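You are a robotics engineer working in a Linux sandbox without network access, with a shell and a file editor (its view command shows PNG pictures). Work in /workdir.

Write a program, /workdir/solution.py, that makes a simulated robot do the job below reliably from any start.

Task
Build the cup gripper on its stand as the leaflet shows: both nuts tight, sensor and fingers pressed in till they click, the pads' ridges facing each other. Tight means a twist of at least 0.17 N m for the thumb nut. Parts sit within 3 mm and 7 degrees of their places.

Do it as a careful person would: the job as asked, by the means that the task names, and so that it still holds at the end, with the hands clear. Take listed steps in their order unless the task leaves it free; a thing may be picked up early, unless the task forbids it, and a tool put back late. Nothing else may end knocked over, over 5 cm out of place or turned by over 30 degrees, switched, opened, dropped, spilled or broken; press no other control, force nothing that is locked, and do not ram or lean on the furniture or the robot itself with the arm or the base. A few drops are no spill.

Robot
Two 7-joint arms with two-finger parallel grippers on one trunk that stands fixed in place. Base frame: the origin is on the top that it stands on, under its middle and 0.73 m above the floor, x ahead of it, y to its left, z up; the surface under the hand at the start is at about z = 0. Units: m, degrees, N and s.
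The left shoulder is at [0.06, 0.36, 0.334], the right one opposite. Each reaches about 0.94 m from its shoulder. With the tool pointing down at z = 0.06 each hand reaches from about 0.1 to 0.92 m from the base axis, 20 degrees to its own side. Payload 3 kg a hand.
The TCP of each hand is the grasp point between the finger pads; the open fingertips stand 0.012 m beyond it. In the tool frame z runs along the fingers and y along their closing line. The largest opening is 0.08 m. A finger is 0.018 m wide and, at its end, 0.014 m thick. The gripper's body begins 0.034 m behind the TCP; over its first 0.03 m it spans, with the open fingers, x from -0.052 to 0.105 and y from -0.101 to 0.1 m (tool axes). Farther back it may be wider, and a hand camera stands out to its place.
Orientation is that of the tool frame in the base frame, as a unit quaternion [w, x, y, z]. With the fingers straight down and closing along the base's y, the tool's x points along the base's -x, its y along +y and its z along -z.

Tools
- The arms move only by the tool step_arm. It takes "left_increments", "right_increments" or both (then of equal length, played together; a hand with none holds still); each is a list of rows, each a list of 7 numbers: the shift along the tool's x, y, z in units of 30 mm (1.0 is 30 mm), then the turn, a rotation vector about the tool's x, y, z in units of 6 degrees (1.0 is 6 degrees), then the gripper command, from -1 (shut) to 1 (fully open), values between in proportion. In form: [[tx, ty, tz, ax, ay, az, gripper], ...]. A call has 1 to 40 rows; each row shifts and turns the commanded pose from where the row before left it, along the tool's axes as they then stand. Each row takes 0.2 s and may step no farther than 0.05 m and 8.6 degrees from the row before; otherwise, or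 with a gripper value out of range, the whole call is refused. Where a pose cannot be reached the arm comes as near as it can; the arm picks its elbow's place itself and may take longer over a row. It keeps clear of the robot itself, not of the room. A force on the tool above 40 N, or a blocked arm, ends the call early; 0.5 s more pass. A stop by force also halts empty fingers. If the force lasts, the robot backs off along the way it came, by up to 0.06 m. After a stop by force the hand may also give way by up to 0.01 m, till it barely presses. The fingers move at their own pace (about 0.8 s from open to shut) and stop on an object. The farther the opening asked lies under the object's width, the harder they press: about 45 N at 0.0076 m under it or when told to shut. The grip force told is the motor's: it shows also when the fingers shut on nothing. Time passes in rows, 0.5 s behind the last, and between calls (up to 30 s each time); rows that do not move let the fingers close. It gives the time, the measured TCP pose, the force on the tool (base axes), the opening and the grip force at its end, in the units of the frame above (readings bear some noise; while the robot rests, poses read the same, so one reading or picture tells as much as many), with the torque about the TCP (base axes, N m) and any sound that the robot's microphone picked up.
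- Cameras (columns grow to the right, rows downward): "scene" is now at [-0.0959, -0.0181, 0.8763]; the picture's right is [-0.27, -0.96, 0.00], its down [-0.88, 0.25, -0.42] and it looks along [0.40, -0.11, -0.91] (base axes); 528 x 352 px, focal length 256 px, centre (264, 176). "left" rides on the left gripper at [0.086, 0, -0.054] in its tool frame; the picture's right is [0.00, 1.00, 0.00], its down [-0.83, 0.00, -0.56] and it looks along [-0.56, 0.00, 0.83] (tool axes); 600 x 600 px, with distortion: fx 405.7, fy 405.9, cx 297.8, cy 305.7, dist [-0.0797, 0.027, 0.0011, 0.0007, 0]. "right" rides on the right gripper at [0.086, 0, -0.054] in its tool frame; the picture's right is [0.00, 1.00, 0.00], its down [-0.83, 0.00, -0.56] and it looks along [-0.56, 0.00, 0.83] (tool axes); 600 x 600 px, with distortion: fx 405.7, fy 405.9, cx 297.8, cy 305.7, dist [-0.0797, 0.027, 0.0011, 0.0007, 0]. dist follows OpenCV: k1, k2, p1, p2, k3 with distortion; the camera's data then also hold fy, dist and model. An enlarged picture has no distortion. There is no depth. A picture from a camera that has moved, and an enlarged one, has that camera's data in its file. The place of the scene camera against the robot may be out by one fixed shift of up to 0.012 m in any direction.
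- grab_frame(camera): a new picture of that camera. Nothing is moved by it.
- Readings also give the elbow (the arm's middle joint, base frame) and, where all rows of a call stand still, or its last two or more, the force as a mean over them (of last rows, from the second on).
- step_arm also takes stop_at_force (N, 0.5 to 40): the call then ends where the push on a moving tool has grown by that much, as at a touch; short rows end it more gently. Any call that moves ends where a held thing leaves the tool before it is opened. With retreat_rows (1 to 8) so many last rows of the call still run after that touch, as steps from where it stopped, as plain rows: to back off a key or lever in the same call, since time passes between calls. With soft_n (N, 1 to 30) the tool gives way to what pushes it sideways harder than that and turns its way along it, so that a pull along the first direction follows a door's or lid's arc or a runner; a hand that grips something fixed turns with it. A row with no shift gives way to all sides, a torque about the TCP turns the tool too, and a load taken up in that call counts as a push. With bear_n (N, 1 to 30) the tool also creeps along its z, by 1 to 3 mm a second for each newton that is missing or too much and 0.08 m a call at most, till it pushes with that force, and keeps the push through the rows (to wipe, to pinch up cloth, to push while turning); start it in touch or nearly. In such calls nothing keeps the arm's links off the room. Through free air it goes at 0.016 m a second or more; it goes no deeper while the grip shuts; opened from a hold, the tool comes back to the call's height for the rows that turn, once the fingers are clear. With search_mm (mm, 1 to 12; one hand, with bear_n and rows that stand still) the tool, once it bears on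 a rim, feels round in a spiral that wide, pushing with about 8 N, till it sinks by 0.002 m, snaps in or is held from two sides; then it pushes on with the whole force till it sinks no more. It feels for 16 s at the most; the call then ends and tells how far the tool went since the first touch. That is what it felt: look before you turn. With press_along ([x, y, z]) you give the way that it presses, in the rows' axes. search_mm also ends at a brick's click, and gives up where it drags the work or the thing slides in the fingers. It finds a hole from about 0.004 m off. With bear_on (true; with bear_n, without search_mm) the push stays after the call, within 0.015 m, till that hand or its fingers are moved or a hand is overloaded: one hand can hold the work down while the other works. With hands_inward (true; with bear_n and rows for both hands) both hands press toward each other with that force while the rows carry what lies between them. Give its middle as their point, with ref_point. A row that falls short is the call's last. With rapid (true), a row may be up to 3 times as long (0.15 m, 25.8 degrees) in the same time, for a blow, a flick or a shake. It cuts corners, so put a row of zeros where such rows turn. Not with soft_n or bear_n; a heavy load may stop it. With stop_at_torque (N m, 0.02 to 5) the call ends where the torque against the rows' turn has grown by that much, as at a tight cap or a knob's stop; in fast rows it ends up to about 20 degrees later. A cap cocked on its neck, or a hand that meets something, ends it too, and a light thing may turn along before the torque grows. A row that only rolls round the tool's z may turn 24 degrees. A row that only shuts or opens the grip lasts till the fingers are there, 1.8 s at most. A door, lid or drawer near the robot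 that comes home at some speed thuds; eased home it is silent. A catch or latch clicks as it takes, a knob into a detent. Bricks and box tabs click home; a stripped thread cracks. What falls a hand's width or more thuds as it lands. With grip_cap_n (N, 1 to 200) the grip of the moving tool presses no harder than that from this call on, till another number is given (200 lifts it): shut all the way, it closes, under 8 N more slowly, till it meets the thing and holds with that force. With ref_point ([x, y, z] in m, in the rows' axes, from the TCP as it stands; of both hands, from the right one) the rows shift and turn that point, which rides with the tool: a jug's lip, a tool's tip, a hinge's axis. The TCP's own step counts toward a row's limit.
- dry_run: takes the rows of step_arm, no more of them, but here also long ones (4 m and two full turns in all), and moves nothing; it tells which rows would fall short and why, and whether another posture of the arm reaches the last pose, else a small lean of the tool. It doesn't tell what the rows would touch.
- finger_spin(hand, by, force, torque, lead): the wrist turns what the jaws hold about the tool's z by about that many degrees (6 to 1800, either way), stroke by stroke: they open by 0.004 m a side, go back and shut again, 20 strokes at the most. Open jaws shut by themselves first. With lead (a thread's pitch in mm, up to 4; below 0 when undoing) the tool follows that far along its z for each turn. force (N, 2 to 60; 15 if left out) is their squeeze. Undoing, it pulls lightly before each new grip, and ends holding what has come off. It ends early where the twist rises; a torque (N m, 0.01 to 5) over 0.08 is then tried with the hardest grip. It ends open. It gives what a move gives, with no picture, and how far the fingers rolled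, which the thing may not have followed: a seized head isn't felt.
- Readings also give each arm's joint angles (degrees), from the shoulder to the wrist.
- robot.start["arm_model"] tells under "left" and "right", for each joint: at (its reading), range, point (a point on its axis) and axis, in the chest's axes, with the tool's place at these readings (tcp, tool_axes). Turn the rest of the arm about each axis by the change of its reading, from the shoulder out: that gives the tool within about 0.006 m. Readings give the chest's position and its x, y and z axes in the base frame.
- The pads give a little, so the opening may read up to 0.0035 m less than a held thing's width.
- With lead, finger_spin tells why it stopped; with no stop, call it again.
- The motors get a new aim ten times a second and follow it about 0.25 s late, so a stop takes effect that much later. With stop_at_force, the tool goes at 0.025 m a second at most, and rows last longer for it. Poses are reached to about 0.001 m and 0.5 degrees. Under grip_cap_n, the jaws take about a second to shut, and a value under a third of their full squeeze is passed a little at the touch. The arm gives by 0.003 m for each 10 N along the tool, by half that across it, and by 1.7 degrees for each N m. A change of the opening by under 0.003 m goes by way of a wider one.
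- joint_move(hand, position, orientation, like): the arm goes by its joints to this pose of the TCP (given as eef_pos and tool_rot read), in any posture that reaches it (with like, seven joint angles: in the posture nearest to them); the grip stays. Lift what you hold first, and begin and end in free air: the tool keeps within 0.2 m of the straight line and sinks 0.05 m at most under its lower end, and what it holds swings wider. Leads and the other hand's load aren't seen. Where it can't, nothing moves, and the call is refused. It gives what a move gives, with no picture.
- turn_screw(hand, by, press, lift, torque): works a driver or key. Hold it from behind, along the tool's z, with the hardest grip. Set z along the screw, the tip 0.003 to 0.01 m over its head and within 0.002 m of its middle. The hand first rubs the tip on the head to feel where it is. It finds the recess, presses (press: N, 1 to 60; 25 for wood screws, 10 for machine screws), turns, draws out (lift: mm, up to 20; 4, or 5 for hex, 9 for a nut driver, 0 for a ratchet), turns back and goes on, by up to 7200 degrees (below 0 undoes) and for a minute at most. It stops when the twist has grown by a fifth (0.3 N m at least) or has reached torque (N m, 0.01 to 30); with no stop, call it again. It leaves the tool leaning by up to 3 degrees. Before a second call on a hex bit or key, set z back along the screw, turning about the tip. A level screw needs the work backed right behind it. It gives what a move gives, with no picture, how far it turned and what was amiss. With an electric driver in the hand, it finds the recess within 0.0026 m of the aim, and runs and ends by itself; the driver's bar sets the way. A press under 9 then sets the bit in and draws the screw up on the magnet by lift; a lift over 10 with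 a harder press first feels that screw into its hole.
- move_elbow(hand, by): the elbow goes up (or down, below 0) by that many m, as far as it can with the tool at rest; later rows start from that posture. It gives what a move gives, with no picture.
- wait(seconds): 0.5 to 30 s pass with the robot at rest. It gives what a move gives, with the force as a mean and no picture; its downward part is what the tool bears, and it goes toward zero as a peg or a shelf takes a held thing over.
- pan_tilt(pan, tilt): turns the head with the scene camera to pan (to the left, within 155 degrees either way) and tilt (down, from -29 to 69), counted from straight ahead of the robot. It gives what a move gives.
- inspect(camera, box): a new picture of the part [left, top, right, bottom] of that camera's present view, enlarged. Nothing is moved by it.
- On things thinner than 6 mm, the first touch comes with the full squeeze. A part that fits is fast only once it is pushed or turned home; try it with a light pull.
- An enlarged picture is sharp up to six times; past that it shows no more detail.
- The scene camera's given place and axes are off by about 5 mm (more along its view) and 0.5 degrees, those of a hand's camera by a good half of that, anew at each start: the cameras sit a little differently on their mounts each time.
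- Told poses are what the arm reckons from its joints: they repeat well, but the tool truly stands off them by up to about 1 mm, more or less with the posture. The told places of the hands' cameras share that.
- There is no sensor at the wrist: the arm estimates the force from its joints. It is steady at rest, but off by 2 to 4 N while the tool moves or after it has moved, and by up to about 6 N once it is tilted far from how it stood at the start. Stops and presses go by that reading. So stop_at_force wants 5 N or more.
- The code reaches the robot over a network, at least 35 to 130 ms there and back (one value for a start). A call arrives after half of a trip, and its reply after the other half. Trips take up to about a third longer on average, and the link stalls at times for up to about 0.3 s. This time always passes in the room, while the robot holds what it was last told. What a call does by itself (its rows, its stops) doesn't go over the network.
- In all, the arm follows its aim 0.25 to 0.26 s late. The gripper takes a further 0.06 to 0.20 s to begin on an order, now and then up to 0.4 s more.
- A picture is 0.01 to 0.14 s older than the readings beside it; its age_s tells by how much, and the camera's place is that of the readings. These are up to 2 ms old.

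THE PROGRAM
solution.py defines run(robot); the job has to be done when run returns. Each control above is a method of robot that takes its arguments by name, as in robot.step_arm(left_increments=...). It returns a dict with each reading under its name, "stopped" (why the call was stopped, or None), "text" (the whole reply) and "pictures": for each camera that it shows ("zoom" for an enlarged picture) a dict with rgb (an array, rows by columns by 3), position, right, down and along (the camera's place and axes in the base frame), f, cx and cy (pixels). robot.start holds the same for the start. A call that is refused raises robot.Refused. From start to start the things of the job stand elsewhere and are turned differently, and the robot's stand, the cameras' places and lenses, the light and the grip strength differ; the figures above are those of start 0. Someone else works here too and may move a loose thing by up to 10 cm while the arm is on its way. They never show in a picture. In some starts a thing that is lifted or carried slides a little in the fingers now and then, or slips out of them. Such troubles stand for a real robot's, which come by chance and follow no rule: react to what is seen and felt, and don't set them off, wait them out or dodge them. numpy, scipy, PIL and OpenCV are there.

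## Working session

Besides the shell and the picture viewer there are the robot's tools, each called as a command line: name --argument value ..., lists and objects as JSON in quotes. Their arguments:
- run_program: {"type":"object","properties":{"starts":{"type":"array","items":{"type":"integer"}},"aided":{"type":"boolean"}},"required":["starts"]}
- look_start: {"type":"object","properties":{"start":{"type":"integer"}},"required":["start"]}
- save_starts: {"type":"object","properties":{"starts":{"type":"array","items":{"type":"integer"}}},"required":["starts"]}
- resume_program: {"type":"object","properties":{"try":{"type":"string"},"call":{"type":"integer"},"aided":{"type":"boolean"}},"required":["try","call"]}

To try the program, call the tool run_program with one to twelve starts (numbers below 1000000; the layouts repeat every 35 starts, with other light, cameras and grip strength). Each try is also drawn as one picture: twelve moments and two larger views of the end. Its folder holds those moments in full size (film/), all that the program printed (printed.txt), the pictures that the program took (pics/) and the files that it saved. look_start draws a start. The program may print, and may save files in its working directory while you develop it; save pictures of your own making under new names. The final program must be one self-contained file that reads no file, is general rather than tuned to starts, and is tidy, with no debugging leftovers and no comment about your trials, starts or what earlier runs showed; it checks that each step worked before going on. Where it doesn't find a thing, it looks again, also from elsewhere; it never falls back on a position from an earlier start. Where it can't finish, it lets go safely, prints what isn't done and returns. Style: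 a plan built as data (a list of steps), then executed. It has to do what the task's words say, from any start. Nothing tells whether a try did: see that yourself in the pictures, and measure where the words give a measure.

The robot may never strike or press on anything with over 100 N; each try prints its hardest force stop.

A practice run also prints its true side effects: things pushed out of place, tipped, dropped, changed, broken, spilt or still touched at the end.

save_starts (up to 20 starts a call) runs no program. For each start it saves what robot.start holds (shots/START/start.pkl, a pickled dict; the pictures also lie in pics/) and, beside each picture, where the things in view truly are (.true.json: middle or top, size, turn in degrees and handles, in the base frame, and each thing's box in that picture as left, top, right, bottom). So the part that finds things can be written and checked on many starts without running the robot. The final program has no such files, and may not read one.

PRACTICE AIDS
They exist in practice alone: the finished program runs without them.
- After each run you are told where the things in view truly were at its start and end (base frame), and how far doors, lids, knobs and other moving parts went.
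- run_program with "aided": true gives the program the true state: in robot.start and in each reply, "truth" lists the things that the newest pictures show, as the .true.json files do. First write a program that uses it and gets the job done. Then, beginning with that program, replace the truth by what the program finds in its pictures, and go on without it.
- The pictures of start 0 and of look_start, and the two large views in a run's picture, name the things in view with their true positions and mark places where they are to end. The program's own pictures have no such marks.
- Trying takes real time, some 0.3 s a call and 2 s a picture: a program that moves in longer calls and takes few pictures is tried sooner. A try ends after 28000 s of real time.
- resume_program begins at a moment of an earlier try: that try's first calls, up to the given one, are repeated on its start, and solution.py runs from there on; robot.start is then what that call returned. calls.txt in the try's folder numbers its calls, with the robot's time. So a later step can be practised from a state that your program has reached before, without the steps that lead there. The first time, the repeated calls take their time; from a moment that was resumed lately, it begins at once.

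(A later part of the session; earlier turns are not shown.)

```bash
cd /workdir && wc -l src/* && cat build.sh ed.py x.py
```

```text
    18 src/00_head.py
   284 src/10_geometry.py
    62 src/20_parts.py
   143 src/30_vision.py
   252 src/35_detect.py
   116 src/37_locate.py
   305 src/40_arm.py
    47 src/50_room.py
    92 src/55_table.py
   245 src/60_planning.py
   206 src/70_survey.py
   241 src/72_handler.py
   281 src/75_builder.py
    82 src/80_plan.py
    44 src/kin0.py
  2418 total
#!/bin/bash
# build.sh            : final solution.py (lines ending in "# dev" dropped)
# build.sh lib.py     : same, for import
# build.sh dev [file] : solution.py with dev lines, devhook.py and an optional extra file
python3 - "$@" <<'PY'
import sys,glob
a=sys.argv[1:]; dev=a[:1]==['dev']
t='\n\n'.join(open(f).read().rstrip('\n')+'\n' for f in sorted(glob.glob('/workdir/src/[0-9][0-9]_*.py')))
if dev: t+='\n'+''.join(open('/workdir/'+f).read() for f in ['devhook.py']+a[1:])
else: t=''.join(l for l in t.splitlines(True) if not l.rstrip().endswith('# dev'))
open('/workdir/'+(a[0] if a and not dev else 'solution.py'),'w').write(t)
PY
def sub(f,a,b,n=1):
    import glob
    f=glob.glob('/workdir/src/'+f+'*')[0] if f[:2].isdigit() else f
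    t=open(f).read(); assert a in t,(f,a); open(f,'w').write(t.replace(a,b) if n==0 else t.replace(a,b,n))
DEV.update(fast=False,keep=False)
```

```bash
cd /workdir && cat src/00* src/10* src/20*
```

```text
"""Builds the cup gripper on its stand.

Lengths are in millimetres and angles in degrees, except in the calls to the robot.
"""
import collections
import contextlib
import functools
import itertools
from dataclasses import dataclass, field

import cv2
import numpy as np
from numpy.linalg import inv, norm
from scipy.optimize import least_squares
from scipy.spatial import ConvexHull, cKDTree
from scipy.spatial.transform import Rotation

cv2.setNumThreads(1)
# ---------------------------------------------------------------- geometry

def rotation(vector):
    """Rotation matrix of a rotation vector in degrees."""
    return cv2.Rodrigues(np.radians(np.asarray(vector, float)))[0]


def rotation_vector(matrix):
    return Rotation.from_matrix(matrix).as_rotvec(degrees=True)


def frame(position=(0, 0, 0), axes=np.eye(3)):
    result = np.eye(4)
    result[:3, :3], result[:3, 3] = axes, position
    return result


def level(x=0.0, y=0.0, z=0.0, yaw=0.0):
    """An upright frame."""
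    return frame((x, y, z), rotation((0, 0, yaw)))


def twist(values):
    """A frame from a shift and a rotation vector."""
    return frame(values[:3], rotation(values[3:]))


def offset(a, b):
    """The twist that leads from frame a to frame b, in a's axes."""
    step = inv(a) @ b
    return np.r_[step[:3, 3], rotation_vector(step[:3, :3])]


def apply(pose, points):
    return np.asarray(points, float) @ pose[:3, :3].T + pose[:3, 3]


def yaw_of(pose):
    return np.degrees(np.arctan2(pose[1, 0], pose[0, 0]))


def wrap(angle, period=360.0):
    return (angle + period / 2) % period - period / 2


def unit(vectors):
    return vectors / np.maximum(norm(vectors, axis=-1, keepdims=True), 1e-9)


def lifted(pose, height):
    return level(z=height) @ pose


def gap(a, b):
    """Level distance between the origins of two frames."""
    return norm(a[:2, 3] - b[:2, 3])


def near(a, b, distance, angle):
    way = offset(a, b)
    return norm(way[:3]) < distance and norm(way[3:]) < angle


def upright(pose):
    """The pose, set level on the table."""
    return level(*pose[:2, 3], 0, yaw_of(pose))


def is_tipped(pose):
    return pose[2, 2] < 0.7


def is_flat(pose):
    """Whether a thing lies level on one of its faces."""
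    return abs(pose[2, :3]).max() > 0.9995


def leeway(pose, shift, rise, turn):
    """How far each of a thing's six freedoms may be off. One that lies flat keeps lying as it does."""
    up = abs(pose[2, :3]) > 0.7
    return np.r_[np.where(up, rise, shift), np.where(up, turn, 0)] if is_flat(pose) else np.repeat((shift, 3.0), 3)


def aligning(a, b):
    """The least turn that takes direction a to direction b, as a frame."""
    return frame(axes=Rotation.align_vectors([b], [a])[0].as_matrix())


def rectangle(x0, x1, y0, y1):
    return np.array([(x0, y0), (x1, y0), (x1, y1), (x0, y1)], float)


def circle(radius, x=0.0, y=0.0, corners=32):
    angles = np.linspace(0, 2 * np.pi, corners, endpoint=False)
    return np.c_[x + radius * np.cos(angles), y + radius * np.sin(angles)]


def at_height(points, z):
    return np.c_[points, np.full(len(points), z)]


def walk(outline, spacing):
    """Points along a closed counter-clockwise outline, with their outward normals."""
    points, normals = [], []
    for a, b in zip(outline, np.roll(outline, -1, axis=0)):
        count = max(1, round(norm(b - a) / spacing))
        points.append(a + np.outer((np.arange(count) + 0.5) / count, b - a))
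        normals.append(np.tile(unit(np.array([b[1] - a[1], a[0] - b[0]])), (count, 1)))
    return np.vstack(points), np.vstack(normals)


class Prism:
    """An upright convex solid whose top edge may be bevelled."""

    def __init__(self, outline, bottom, top, bevel=0.0):
        self.outline, self.bottom, self.top, self.bevel = np.array(outline, float), bottom, top, bevel
        points, normals = walk(self.outline, np.inf)
        sides = np.c_[at_height(normals, 0), np.sum(points * normals, axis=1)]
        planes = [sides, [(0, 0, 1, top), (0, 0, -1, -bottom)]]
        if bevel:
            planes.append((sides + (0, 0, 1, top - bevel)) / np.sqrt(2))
        self.planes = np.vstack(planes)
        self.corners = np.vstack([at_height(self.outline, bottom), at_height(self.outline, top)])

    def distance(self, points):
        """How far at least the points lie outside; below zero inside."""
        return np.max(self.planes[:, :3] @ points.T - self.planes[:, 3:], axis=0)

    def hides(self, points, eye):
        """Which of the lines from the points to the eye pass through this solid."""
        outside = self.planes[:, :3] @ points.T - self.planes[:, 3:]
        rate = (self.planes[:, :3] @ eye - self.planes[:, 3])[:, None] - outside + 1e-9
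        crossing, leaving = -outside / rate, rate > 0
        return np.where(leaving, 0, crossing).max(axis=0) < np.where(leaving, crossing, 1).min(axis=0)

    def rims(self, spacing):
        """Rows of point, tangent and the normals of the two faces that meet there."""
        points, normals = walk(self.outline, spacing)
        side, up = at_height(normals, 0), np.tile((0, 0, 1.0), (len(points), 1))
        along = np.cross(up, side)
        rows = [np.c_[at_height(points, self.bottom), along, side, -up],
                np.c_[at_height(points - self.bevel * normals, self.top), along, side, up]]
        if self.bevel:
            rows.append(np.c_[at_height(points, self.top - self.bevel), along, side, unit(side + up)])
        return rows

    def heights(self, spacing):
        count = max(1, round((self.top - self.bevel - self.bottom) / spacing))
        return self.bottom + (np.arange(count) + 0.5) / count * (self.top - self.bevel - self.bottom)

    def edges(self, spacing):
        rows = self.rims(spacing)
        normals = self.planes[:len(self.outline), :3]
        for corner, after, before in zip(self.outline, normals, np.roll(normals, 1, axis=0)):
            if after @ before < 0.6:
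                rows.append([(*corner, z, 0, 0, 1, *after, *before) for z in self.heights(spacing)])
        return np.vstack(rows)

    def limbs(self, eye, spacing):
        """Edges that depend on the point of view."""
        return np.zeros((0, 12))


class Cylinder(Prism):
    def __init__(self, radius, bottom, top, bevel=0.0, x=0.0, y=0.0):
        super().__init__(circle(radius, x, y, 48 if radius > 20 else 32 if radius > 6 else 16), bottom, top, bevel)
        self.radius, self.centre = radius, np.array([x, y])

    def limbs(self, eye, spacing):
        towards = eye[:2] - self.centre
        if norm(towards) < 2 * self.radius:
            return np.zeros((0, 12))
        rows = []
        for side in (-1, 1):
            angle = np.arctan2(towards[1], towards[0]) + side * np.arccos(self.radius / norm(towards))
            out = np.array([np.cos(angle), np.sin(angle), 0])
            rows += [(*(self.centre + self.radius * out[:2]), z, 0, 0, 1, *out, *out) for z in self.heights(spacing)]
        return np.array(rows)


def box(half_x, half_y, bottom, top, bevel=0.0, x=0.0, y=0.0):
    return Prism(rectangle(x - half_x, x + half_x, y - half_y, y + half_y), bottom, top, bevel)


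class Body:
    """Solids that belong together."""

    def __init__(self, solids):
        self.solids = solids
        self.corners = np.vstack([solid.corners for solid in solids])
        self.low, self.high = self.corners.min(axis=0), self.corners.max(axis=0)
        self.middle = (self.low + self.high) / 2
        self.radius = norm(self.corners - self.middle, axis=1).max()
        self.planes = np.vstack([solid.planes for solid in solids])
        self.first_planes = np.cumsum([0] + [len(solid.planes) for solid in solids[:-1]])

    def distance(self, points):
        outside = points @ self.planes[:, :3].T - self.planes[:, 3]
        return np.maximum.reduceat(outside, self.first_planes, axis=1).min(axis=1)

    def holds(self, points):
        return self.distance(points) < 0

    def hides(self, points, eye):
        aside = self.middle - eye
        result = aside @ aside - np.maximum(unit(points - eye) @ aside, 0) ** 2 < self.radius ** 2
        if result.any():
            result[result] = np.any([solid.hides(points[result], eye) for solid in self.solids], axis=0)
        return result


def lowest(body, pose):
    return (body.corners @ pose[2, :3]).min() + pose[2, 3]


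def hidden(points, eye, screens):
    """Which points lie behind any of the (body, pose) pairs."""
    result = np.zeros(len(points), bool)
    for body, pose in screens:
        back = inv(pose)
        result |= body.hides(apply(back, points), apply(back, eye))
    return result


class Shape(Body):
    """A body that is known by its edges. The mouths of its holes are given as (outline, height)."""

    def __init__(self, solids, holes=(), spacing=2.0):
        super().__init__(solids)
        self.holes, self.spacing = holes, spacing
        rows = np.vstack([solid.edges(spacing) for solid in solids])
        point, first, second = rows[:, :3], rows[:, 6:9], rows[:, 9:]
        filled = sum(self.holds(point + 0.1 * way).astype(int)
                     for way in (first + second, first - 1.3 * second, second - 1.3 * first))
        rows = [rows[filled % 2 == 0]]
        for outline, z in holes:
            points, normals = walk(outline, spacing)
            up = np.tile((0, 0, 1.0), (len(points), 1))
            out = up if z > self.low[2] else -up
            sunk = self.holds(at_height(points, z) + 0.2 * out)
            rows.append(np.c_[at_height(points, z), np.cross(up, at_height(normals, 0)), out * (1 + 4 * sunk)[:, None], out])
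        self.fixed_edges = np.vstack(rows)
        self.cloud = self.surface(max(spacing, 2.5))

    def edges(self, eye):
        """Points and tangents of the edges that show from the eye."""
        rows = np.vstack([self.fixed_edges] + [solid.limbs(eye, self.spacing) for solid in self.solids])
        shown = ~self.hides(rows[:, :3] + 0.15 * (rows[:, 6:9] + rows[:, 9:]), eye)
        return rows[shown, :3], rows[shown, 3:6]

    def tops(self, spacing):
        """Points on the faces that look up."""
        xs, ys = (np.arange(self.low[i] + spacing / 2, self.high[i], spacing) for i in (0, 1))
        grid = np.stack(np.meshgrid(xs, ys), axis=-1).reshape(-1, 2)
        found = []
        for solid in self.solids:
            points = at_height(grid, solid.top + 0.1)
            found.append(points[(solid.distance(points - (0, 0, 0.2)) < 0) & ~self.holds(points)])
        found = np.vstack(found)
        for outline, z in self.holes:
            found = found[Prism(outline, z - 1, z + 1).distance(found) > 0]
        return found

    def surface(self, spacing):
        """Points all over the sides and tops, for keeping clear of them."""
        walls = [at_height(np.vstack([solid.outline, walk(solid.outline, spacing)[0]]), z) for solid in self.solids
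                 for z in np.linspace(solid.bottom, solid.top, 2 + int((solid.top - solid.bottom) / (2 * spacing)))]
        return np.vstack(walls + [self.tops(2 * spacing)])


class Group:
    """(shape, pose) pairs that are seen as one shape."""

    def __init__(self, members):
        self.members = members
        self.corners = np.vstack([apply(pose, shape.corners) for shape, pose in members])
        self.middle = (self.corners.min(axis=0) + self.corners.max(axis=0)) / 2

    def edges(self, eye):
        found = [(shape.edges(apply(inv(pose), eye)), pose) for shape, pose in self.members]
        points = np.vstack([apply(pose, points) for (points, _), pose in found])
        tangents = np.vstack([tangents @ pose[:3, :3].T for (_, tangents), pose in found])
        shown = ~hidden(points + 0.8 * unit(eye - points), eye, self.members)
        return points[shown], tangents[shown]
# ------------------------------------------------------------------- parts

EDGE_CONTRAST = 0.06
ROD = 20.0
ROD_TIP = 115.0
THREAD_PITCH = 1.0


def rod_holes(radius, z):
    return [(circle(radius, x, corners=20), z) for x in (-ROD, ROD)]


def rounded(half_x, half_y, radius):
    arc = circle(radius, corners=16)
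    return np.vstack([np.roll(arc, -4 * i, axis=0)[:5] + (sx * (half_x - radius), sy * (half_y - radius))
                      for i, (sx, sy) in enumerate(((1, 1), (-1, 1), (-1, -1), (1, -1)))])


def teeth(count, outline, bottom, top):
    return [Prism(outline @ rotation((0, 0, 360 * i / count))[:2, :2], bottom, top) for i in range(count)]


SHAPES = dict(
    stand=Shape([box(69.7, 54.7, 0, 8, 0.9), Cylinder(24, 8, 20), Cylinder(31, 20, 28, 0.8)]
                + [Cylinder(2.85, 28, ROD_TIP, 1, x) for x in (-ROD, ROD)],
                [(circle(4.15, x, y, 16), 8.8) for x in (-58, 58) for y in (-43, 43)], 3),
    disc=Shape([Cylinder(29, 0.3, 11.7)], rod_holes(3.55, 11.7)),
    ring=Shape([Cylinder(29, 0.3, 9.8)], rod_holes(3.55, 9.8) + [(circle(11.05), 9.8)]),
    motor=Shape([Cylinder(29, 0.3, 29.8), Cylinder(3, 29.8, 48, 1)], rod_holes(3.5, 29.8)),
    rail=Shape([box(82, 26, 0, 8)] + [box(83, 3.3, 8, 19, 0.8, y=y) for y in (-22.7, 22.7)]
               + [box(2, 19.4, 8, 19, 0.8, x) for x in (-81, 81)] + [box(4.2, 8.25, 8, 18.6, x=x) for x in (-28.9, 28.9)]
               + [box(6.3, 4.4, 8, 19, 0.8, x, y) for x in (-72.7, 72.7) for y in (-15, 15)],
               rod_holes(3.5, 8) + [(circle(3.5, corners=20), 8)], 3),
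    pinion=Shape([Cylinder(8.1, 0, 10, 0.4)] + teeth(16, rectangle(7.5, 9.1, -0.68, 0.68), 0.4, 9.5),
                 [(circle(3.2, corners=20), 9.2), (circle(4, corners=20), 10)], 1.5),
    slide=Shape([box(12, 19, 0, 22, 0.8), Prism(rectangle(12, 80, -19, -9.3), 0, 10)],
                [(rectangle(-5, 5, -11, 11), 22)]),
    stop=Shape([box(6, 10, 0, 22)], spacing=1.5),
    cover=Shape([Prism(rounded(32, 26, 3), 0, 10, 0.3)], rod_holes(3.7, 10) + [(circle(5, corners=20), 10)]),
    nut=Shape([Cylinder(7, 0, 5), Cylinder(11.1, 5, 16, 0.4)], [(circle(3.7, corners=20), z) for z in (0, 16)], 1.5),
    sensor=Shape([Cylinder(4.5, 0, 8.5), Cylinder(7, 8.5, 31, 1)], [(circle(3.5, corners=20), 31.5)], 1.5),
    finger=Shape([box(4, 10, 0, 16), box(7, 14, 16, 30, 0.5), box(4, 11, 30, 72, 1.2)]),
    pad=Shape([box(8.5, 15.5, 0, 34),
               Prism([(8.5, 3), (15, 13), (15, 15.5), (8.5, 15.5)], 0, 34),
               Prism([(8.5, -3), (8.5, -15.5), (15, -15.5), (15, -13)], 0, 34)], [(rectangle(-4.7, 4.7, -11.7, 11.7), 0)], 1.5),
    holder=Shape([box(85, 28, 0, 12, 0.5)] + [box(8, 14.5, 12, 24, 0.8, x) for x in (-62, 62)]
                 + [Cylinder(8, 12, 18)], spacing=4),
    leaflet=Shape([Prism([(-96, 0), (96, 0), (0, 265)], -210, 210)], spacing=8),
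    notebook=Shape([box(77, 105, 0, 13)], spacing=6),
)


def trunk(left_shoulder, right_shoulder):
    """The robot's mast and the feet and shoulders of its arms. A shoulder is slim on the side that its arm works on."""
    solids = [Prism(circle(60, -18, 0, 12), 0, 120), box(45, 26, 120, 600, x=-15)]
    for y, radius in ((360, left_shoulder), (-360, right_shoulder)):
        solids += [box(85, 98, 0, 60, x=-15, y=y), Prism(circle(76, 60, y, 12), 0, 190),
                   Prism(circle(radius, 60, y, 12), 190, 420)]
    return Shape(solids, spacing=12)


TRUNK = dict(left=trunk(80, 125), right=trunk(125, 80))
```

```bash
cd /workdir && cat src/30* src/35*
```

```text
# ------------------------------------------------------------------ vision

def sample(image, pixels):
    """The image at sub-pixel places; zero outside of it."""
    flat = pixels.reshape(-1, 2).astype(np.float32)
    padded = np.zeros((-(-len(flat) // 1024) * 1024 or 1024, 2), np.float32)
    padded[:len(flat)] = flat
    values = cv2.remap(image, padded.reshape(-1, 1024, 2), None, cv2.INTER_LINEAR)
    return values.reshape(len(padded), -1)[:len(flat)].reshape(pixels.shape[:-1] + image.shape[2:])


class View:
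    """An enlarged picture (free of distortion) and the frame of the camera that took it."""

    def __init__(self, picture, pose):
        self.rgb, self.pose = picture["rgb"], pose
        self.f, self.centre = picture["f"], np.array([picture["cx"], picture["cy"]]) - 0.5
        self.size = np.array(self.rgb.shape[1::-1])
        self.cache = {}

    @property
    def eye(self):
        return self.pose[:3, 3]

    def project(self, points):
        local = (points - self.eye) @ self.pose[:3, :3]
        return self.centre + self.f * local[..., :2] / np.maximum(local[..., 2:], 1.0)

    def on_level(self, pixels, z):
        rays = np.c_[(pixels - self.centre) / self.f, np.ones(len(pixels))] @ self.pose[:3, :3].T
        return self.eye + rays * ((z - self.eye[2]) / np.minimum(rays[:, 2], -0.05))[:, None]

    def inside(self, pixels, margin=3):
        return np.all((pixels >= margin) & (pixels < self.size - 1 - margin), axis=-1)

    def scale(self, point):
        """Pixels to the millimetre at that point."""
        return self.f / max((point - self.eye) @ self.pose[:3, 2], 1.0)

    def tones(self, blur):
        """Logarithmic brightness, redness and blueness."""
        if ("tones", blur) not in self.cache:
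            red, green, blue = cv2.split(np.log(cv2.GaussianBlur(self.rgb.astype(np.float32), (0, 0), blur) + 10))
            self.cache["tones", blur] = cv2.merge([(red + green + blue) / 3, red - green, blue - green])
        return self.cache["tones", blur]

    def tensor(self, blur):
        """Products of the colour gradient, scaled so that a step of one gives about one."""
        if ("tensor", blur) not in self.cache:
            tones = self.tones(blur) * np.float32([1, 2, 1.5]) * (2.5 * np.hypot(blur, 0.9) / 8)
            gx, gy = cv2.Sobel(tones, -1, 1, 0), cv2.Sobel(tones, -1, 0, 1)
            self.cache["tensor", blur] = cv2.merge([np.sum(g, axis=2) for g in (gx * gx, gx * gy, gy * gy)])
        return self.cache["tensor", blur]

    def edge_map(self, blur):
        """Saturated edge strength, with the doubled angle of the edge's normal."""
        if ("edges", blur) not in self.cache:
            xx, xy, yy = cv2.split(self.tensor(blur))
            self.cache["edges", blur] = cv2.merge([xx - yy, 2 * xy]) / (xx + yy + EDGE_CONTRAST ** 2)[..., None]
        return self.cache["edges", blur]

    def outline(self, shape, pose, screens=()):
        """The shape's edges that show here: their points (shape's frame), pixels and normals."""
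        points, tangents = shape.edges(apply(inv(pose), self.eye))
        world = apply(pose, points)
        pixels = self.project(world)
        way = unit(self.project(apply(pose, points + 0.1 * tangents)) - pixels)
        keep = self.inside(pixels) & ~hidden(world, self.eye, screens)
        return points[keep], pixels[keep], np.c_[way[:, 1], -way[:, 0]][keep]

    def support(self, pixels, normals, blur):
        """How well edges at these pixels are borne out, from -1 to 1."""
        doubled = np.stack([normals[:, 0] ** 2 - normals[:, 1] ** 2, 2 * normals[:, 0] * normals[:, 1]], axis=-1)
        return np.sum(sample(self.edge_map(blur), pixels) * doubled, axis=-1)

    def nearest_edges(self, pixels, normals, reach):
        """For each pixel the way along its normal to the best edge within reach, and that edge's weight."""
        steps = np.arange(-np.ceil(reach) - 1, np.ceil(reach) + 1.1, 0.5)
        xx, xy, yy = np.moveaxis(sample(self.tensor(1.2), pixels[:, None] + normals[:, None] * steps[:, None]), 2, 0)
        nx, ny = normals[:, :1], normals[:, 1:]
        across = np.maximum(xx * nx * nx + 2 * xy * nx * ny + yy * ny * ny, 0)
        strength = np.sqrt(across)
        before, here, after = strength[:, :-2], strength[:, 1:-1], strength[:, 2:]
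        weight = (across / (xx + yy + EDGE_CONTRAST ** 2))[:, 1:-1] ** 2 * ((here >= before) & (here > after))
        merit = weight * np.sqrt(here) * np.exp(-(steps[1:-1] / reach) ** 2)
        best = np.arange(len(pixels)), merit.argmax(axis=1)
        bend = np.minimum(before[best] - 2 * here[best] + after[best], -1e-9)
        return steps[1:-1][best[1]] + np.clip(0.25 * (before[best] - after[best]) / bend, -0.5, 0.5), weight[best]


def edge_score(view, shape, pose, screens=(), tolerance=0.4):
    """The share of the shape's edges that the picture shows within the tolerance."""
    _, pixels, normals = view.outline(shape, pose, screens)
    if len(pixels) < 20:
        return 0.0
    reach = max(1.0, tolerance * view.scale(apply(pose, shape.middle)))
    way, weight = view.nearest_edges(pixels, normals, reach)
    return float(np.mean(np.sqrt(weight) * (abs(way) <= reach)))


def search(view, shape, poses, ways, reach, step, screens=(), keep=4):
    """Shifts each pose over a grid along two directions; gives the best (score, pose) pairs."""
    ticks = np.arange(-reach, reach + step / 2, step)
    shifts = np.stack(np.meshgrid(ticks, ticks), axis=-1).reshape(-1, 2) @ np.asarray(ways, float)
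    blur = max(1.0, round(0.6 * step * view.scale(apply(poses[0], shape.middle)) * 2) / 2)
    found = []
    for pose in poses:
        points, _, normals = view.outline(shape, pose, screens)
        if len(points) >= 20:
            some = slice(None, None, 1 + len(points) // 220)
            pixels = view.project(apply(pose, points[some]) + shifts[:, None])
            scores = view.support(pixels, normals[some], blur).mean(axis=1)
            found.append((float(scores.max()), frame(shifts[scores.argmax()]) @ pose))
    return sorted(found, key=lambda pair: -pair[0])[:keep]


def edge_equations(view, shape, pose, screens, reach):
    """Weighted linear equations for small twists of the shape and of the camera."""
    points, pixels, normals = view.outline(shape, pose, screens)
    if len(points) < 10:
        return np.zeros((0, 6)), np.zeros((0, 6)), np.zeros(0)
    reach = max(1.5, reach * view.scale(apply(pose, shape.middle)))
    way, weight = view.nearest_edges(pixels, normals, reach)
    weight = np.sqrt(weight / (1 + (2.5 * way / reach) ** 2)) * 2 / reach
    local = apply(inv(view.pose) @ pose, points)
    slope = np.c_[normals, -np.sum(normals * local[:, :2], axis=1) / local[:, 2]] * view.f / local[:, 2:]
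    own = slope @ view.pose[:3, :3].T @ pose[:3, :3]
    of_shape = np.c_[own, np.radians(np.cross(points, own))]
    of_camera = -np.c_[slope, np.radians(np.cross(local, slope))]
    return of_shape * weight[:, None], of_camera * weight[:, None], way * weight


def fit(views, shape, pose, spread, reaches=(1.5, 1.0, 0.7, 0.5, 0.35, 0.35)):
    """Moves the pose till its edges meet those in the (view, screens) pairs.

    `spread` tells how far each of the six freedoms of the shape's frame may be off."""
    start, stiffness = pose, 1 / np.maximum(spread, 1e-4)
    for reach in reaches:
        parts = [edge_equations(view, shape, pose, screens, reach) for view, screens in views]
        rows = np.vstack([0.3 * part[0] for part in parts] + [np.diag(stiffness)])
        values = np.concatenate([0.3 * part[2] for part in parts] + [stiffness * offset(pose, start)])
        pose = pose @ twist(np.linalg.lstsq(rows, values, rcond=None)[0])
    return pose
# ---------------------------------------------------------- finding things

TABLE = np.array([(-10.0, -610.0), (780.0, 610.0)])
MAT_REDNESS = -0.26
FLAT = np.eye(3)[:2]
RAISED = 5.0
BALL = at_height(np.vstack([circle(radius) for radius in (1.2, 0.9, 0.6, 0.3, 0.05)]), 0)


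@dataclass(frozen=True)
class Looks:
    """Redness and blueness, brightness against the mat, and the turn after which a thing looks the same.

    `gain` makes up for edges that are too fine to show well."""
    chroma: tuple
    brightness: tuple = (-9, 9)
    period: float = 180
    gain: float = 1.0


GREY = (0, 0)
LOOKS = dict(
    stand=Looks(GREY), rail=Looks(GREY, (-9, 0)), holder=Looks((0.23, -0.34)), notebook=Looks(GREY, (-9, 0)),
    disc=Looks((-0.55, 0.5)), ring=Looks((-0.86, -0.5)), motor=Looks((0.85, 0)),
    cover=Looks(GREY, (-0.35, 9)), slide=Looks(GREY, (-0.45, 9), 360), finger=Looks(GREY, (-9, 0.3)),
    pad=Looks((0.68, -0.75), period=360), stop=Looks((0.18, -1.35)), nut=Looks((0.22, -0.9), period=0),
    pinion=Looks(GREY, (0.2, 9), 22.5, 1.5), sensor=Looks(GREY, (-0.6, 9), 0),
)
LYING = dict(sensor=[twist((0, 0, 7, 0, 90, 0))])
SAME_EITHER_WAY_UP = ("disc", "ring", "pinion", "stop", "cover")


def period_of(kind, pose):
    return 360 if is_tipped(pose) else LOOKS[kind].period


@dataclass(eq=False)
class Thing:
    kind: str
    pose: np.ndarray
    score: float = 0.0

    @property
    def shape(self):
        return SHAPES[self.kind]

    @property
    def solid(self):
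        return self.shape, self.pose

    @property
    def middle(self):
        return apply(self.pose, self.shape.middle)

    @property
    def corners(self):
        return apply(self.pose, self.shape.corners)

    @property
    def cloud(self):
        return apply(self.pose, self.shape.cloud)

    @property
    def bottom(self):
        return lowest(self.shape, self.pose)

    def seen_from(self, carrier):
        """The thing in the base frame, where its own pose is told in the frame of what carries it."""
        return Thing(self.kind, carrier @ self.pose, self.score)


def colours(view):
    """The view's tones, with the brightness told against the mat and the colour cast taken out."""
    if "colours" not in view.cache:
        tones = view.tones(1.0)
        mat = tones[(tones[..., 1] < -0.12) & (tones[..., 1] > -0.45) & (abs(tones[..., 2]) < 0.15)]
        usual = np.median(mat, axis=0) if len(mat) > tones.size / 30 else (4.7, MAT_REDNESS, 0)
        view.cache["colours"] = tones - np.float32(usual) + np.float32((0, MAT_REDNESS, 0))
    return view.cache["colours"]


def likeness(view, looks):
    """For each pixel, from 0 to 1, how well it suits these looks. Glare may wash a colour out."""
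    if looks not in view.cache:
        brightness, chroma = colours(view)[..., 0], colours(view)[..., 1:]
        own = np.float32(looks.chroma)
        strength = np.clip(chroma @ own / (own @ own + 1e-6), 0.5, 1.15)
        miss = norm(chroma - strength[..., None] * own, axis=2) / (0.13 + 0.06 * norm(own))
        lit = np.minimum(brightness - looks.brightness[0], looks.brightness[1] - brightness)
        view.cache[looks] = np.float32(np.clip(lit / 0.2 + 0.5, 0, 1) / (1 + miss ** 6))
    return view.cache[looks]


def footprint(shape, pose, cell):
    """A filter that answers 1 to the shape's outline seen from above with nothing like it around."""
    half = int(shape.radius / cell) + 5
    inner = np.zeros((2 * half + 1,) * 2, np.uint8)
    for solid in shape.solids:
        cells = (apply(pose, solid.corners)[:, 1::-1] / cell + half) * 16
        cv2.fillConvexPoly(inner, cv2.convexHull(np.int32(cells)), 1, shift=4)
    near, far = (cv2.dilate(inner, cv2.getStructuringElement(cv2.MORPH_ELLIPSE, (size, size))) for size in (3, 9 if cell < 3 else 7))
    core = cv2.erode(inner, np.ones((2, 2), np.uint8))
    return np.float32(core / core.sum() - 0.9 * (far - near) / (far - near).sum())


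def turns(shape, period):
    """Yaws that lie close enough together for a coarse search."""
    return np.linspace(0, period, max(1, round(period * shape.radius / 450)), endpoint=False)


def blobs(view, kind, rest, period, count):
    """Poses at which the picture has the thing's colour in about its outline."""
    shape, frame_of_view = SHAPES[kind], rectangle(0, view.size[0], 0, view.size[1])
    cell = np.clip(shape.radius / 12, 2, 5)
    centred = frame(-apply(rest, shape.middle) * (1, 1, 0)) @ rest
    height = np.median(apply(rest, shape.cloud)[:, 2]) * 1.3
    reach = view.on_level(frame_of_view, height)[:, :2]
    low, high = np.maximum(reach.min(axis=0), TABLE[0]), np.minimum(reach.max(axis=0), TABLE[1])
    if np.any(high < low + 10 * cell):
        return []
    xs, ys = (np.arange(low[i], high[i], cell) for i in (0, 1))
    pixels = view.project(np.stack(np.broadcast_arrays(xs[:, None], ys, height), axis=-1))
    plan = sample(likeness(view, LOOKS[kind]), pixels)
    if plan.sum() < 10:
        return []
    yaws = turns(shape, period)
    answers = np.array([cv2.filter2D(plan, -1, footprint(shape, level(yaw=yaw) @ centred, cell), borderType=0)
                        for yaw in yaws])
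    best, found = answers.max(axis=0), []
    while len(found) < count and best.max() > 0.42:
        i, j = np.unravel_index(best.argmax(), best.shape)
        found.append(level(xs[i], ys[j], 0, yaws[answers[:, i, j].argmax()]) @ centred)
        cv2.circle(best, (int(j), int(i)), int(0.5 * shape.radius / cell) + 3, 0, -1)
    return found


def turned(pose, shape, yaw):
    """The pose, turned about the upright through the shape's middle."""
    pivot = frame(apply(pose, shape.middle))
    return pivot @ level(yaw=yaw) @ inv(pivot) @ pose


def likely_yaws(shape, period):
    """Turns to try from a coarse guess: all round for a small thing, a few degrees for a long one."""
    fine = 80 / shape.radius
    if shape.radius < 50:
        return np.linspace(0, period, max(4, round(period / fine / 3)), endpoint=False) if period else [0]
    return np.add.outer(np.arange(0, period, 180), np.arange(-5, 6) * fine).ravel()


def pin_down(view, kind, pose, screens, reach, yaws=None):
    """The thing where its edges fit best near that pose, with a score from 0 to 1."""
    shape, period = SHAPES[kind], period_of(kind, pose)
    nearby = apply(pose, shape.middle) + (shape.radius + reach) * BALL
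    screens = [screen for screen in screens if hidden(nearby, view.eye, [screen]).any()]
    yaws = likely_yaws(shape, period) if yaws is None else yaws
    best = Thing(kind, pose)
    for _, guess in search(view, shape, [turned(pose, shape, yaw) for yaw in yaws], FLAT, reach, 1.4, screens, 1 + (period > 180)):
        guess = fit([(view, screens)], shape, guess, leeway(pose, 5, 0.5, 9 if period else 0), (2, 1.4, 1, 0.7, 0.5))
        score = rating(view, kind, guess, screens)
        if score > best.score:
            best = Thing(kind, guess, score)
    return best


def silhouette(view, shape, pose):
    mask = np.zeros(view.rgb.shape[:2], np.uint8)
    for solid in shape.solids:
        pixels = np.clip(view.project(apply(pose, solid.corners)), -5000, 5000)
        cv2.fillConvexPoly(mask, cv2.convexHull(np.int32(16 * pixels)), 1, shift=4)
    return mask


def showing(view, shape, pose, screens):
    """The share of the shape that lies in the picture with nothing before it."""
    points = apply(pose, shape.cloud[::1 + len(shape.cloud) // 300])
    return np.mean(view.inside(view.project(points)) & ~hidden(points, view.eye, screens))


def rating(view, kind, pose, screens):
    """How well both the edges and the colour bear out a thing at this pose; 0 where too little of it shows."""
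    shape, like = SHAPES[kind], likeness(view, LOOKS[kind])
    shown = showing(view, shape, pose, screens)
    if shown < 0.5:
        return 0.0
    away = cv2.distanceTransform(1 - silhouette(view, shape, pose), cv2.DIST_L2, 3) / view.scale(apply(pose, shape.middle))
    score = edge_score(view, shape, pose, screens, 0.5) * min(1.0, like[away == 0].mean() / 0.6) * (0.5 + 0.5 * shown)
    if lowest(shape, pose) < RAISED:
        on_mat = np.mean(colours(view)[(away > 2) & (away < 30), 1] < MAT_REDNESS / 2)
        score *= (1 - like[(away > 2) & (away < 7)].mean()) * min(1.0, on_mat / 0.3)
    return score * LOOKS[kind].gain


def is_gone(view, thing, screens):
    """Whether the picture shows the thing's place without the thing's colour on it."""
    if showing(view, *thing.solid, screens) < 0.8:
        return False
    return likeness(view, LOOKS[thing.kind])[silhouette(view, *thing.solid) > 0].mean() < 0.25


def detect(view, kind, screens, count=4, rests=()):
    """Where the view may show things of this kind on the table, lying as they usually do or in one of those `rests`."""
    shape, found = SHAPES[kind], []
    for rest in rests or [np.eye(4)] + LYING.get(kind, []):
        guesses = [pose for pose in blobs(view, kind, rest, period_of(kind, rest), count + 4)
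                   if not hidden(apply(pose, [shape.middle]), view.eye, screens)[0]]
        found += [pin_down(view, kind, pose, screens, 7 + shape.radius / 15) for pose in guesses[:count]]
    return found


def detect_perched_sensor(view, supports, screens):
    """Where the view may show the sensor standing on another thing. Its dark red lens gives it away."""
    brightness, redness, blueness = cv2.split(colours(view))
    lenses = np.uint8((redness > 0.25) & (abs(blueness) < 0.25) & (brightness < -0.3))
    _, _, stats, centres = cv2.connectedComponentsWithStats(lenses)
    found = []
    for support in supports:
        areas = stats[:, cv2.CC_STAT_AREA] / view.scale(support.middle) ** 2
        tops = apply(support.pose, support.shape.tops(4))
        for z in np.unique(np.round(tops[:, 2])):
            there = tops[abs(tops[:, 2] - z) < 0.6, :2]
            for x, y, _ in view.on_level(centres[(areas > 6) & (areas < 70)], z + SHAPES["sensor"].high[2]):
                if norm(there - (x, y), axis=1).min() < 7:
                    found.append(pin_down(view, "sensor", level(x, y, z), screens, 2))
    return found


def weight(thing):
    """A large thing is less likely to be seen by chance than a small one with the same score."""
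    return thing.score * (1 + thing.shape.radius / 100)


def without_rivals(view, things):
    """Of things of one colour that claim the same pixels, only the best."""
    kept = {}
    for thing in sorted(things, key=weight, reverse=True):
        mask = silhouette(view, *thing.solid)
        if not any(np.sum(mask & taken) > 0.35 * min(mask.sum(), taken.sum()) for other, taken in kept.items()
                   if norm(np.subtract(LOOKS[other.kind].chroma, LOOKS[thing.kind].chroma)) < 0.5):
            kept[thing] = mask
    return list(kept)


def detect_leaflet(view, screens):
    """The leaflet stands like a tent at the far side of the table, and faces the robot."""
    shape, ridge_level = SHAPES["leaflet"], frame(axes=np.roll(np.eye(3), 1, axis=0))
    poses = [level(660, y, 0, yaw) @ ridge_level for y in (-240, 0, 240) for yaw in range(-106, -73, 4)]
    found = []
    for _, pose in search(view, shape, poses, FLAT, 132, 6, screens):
        pose = fit([(view, screens)], shape, pose, (20, 2, 20, 0, 9, 0), (14, 10, 7, 5, 4, 3))
        found.append(Thing("leaflet", pose, edge_score(view, shape, pose, screens, 4)))
    return max(found, key=lambda thing: thing.score, default=Thing("leaflet", np.eye(4)))
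```

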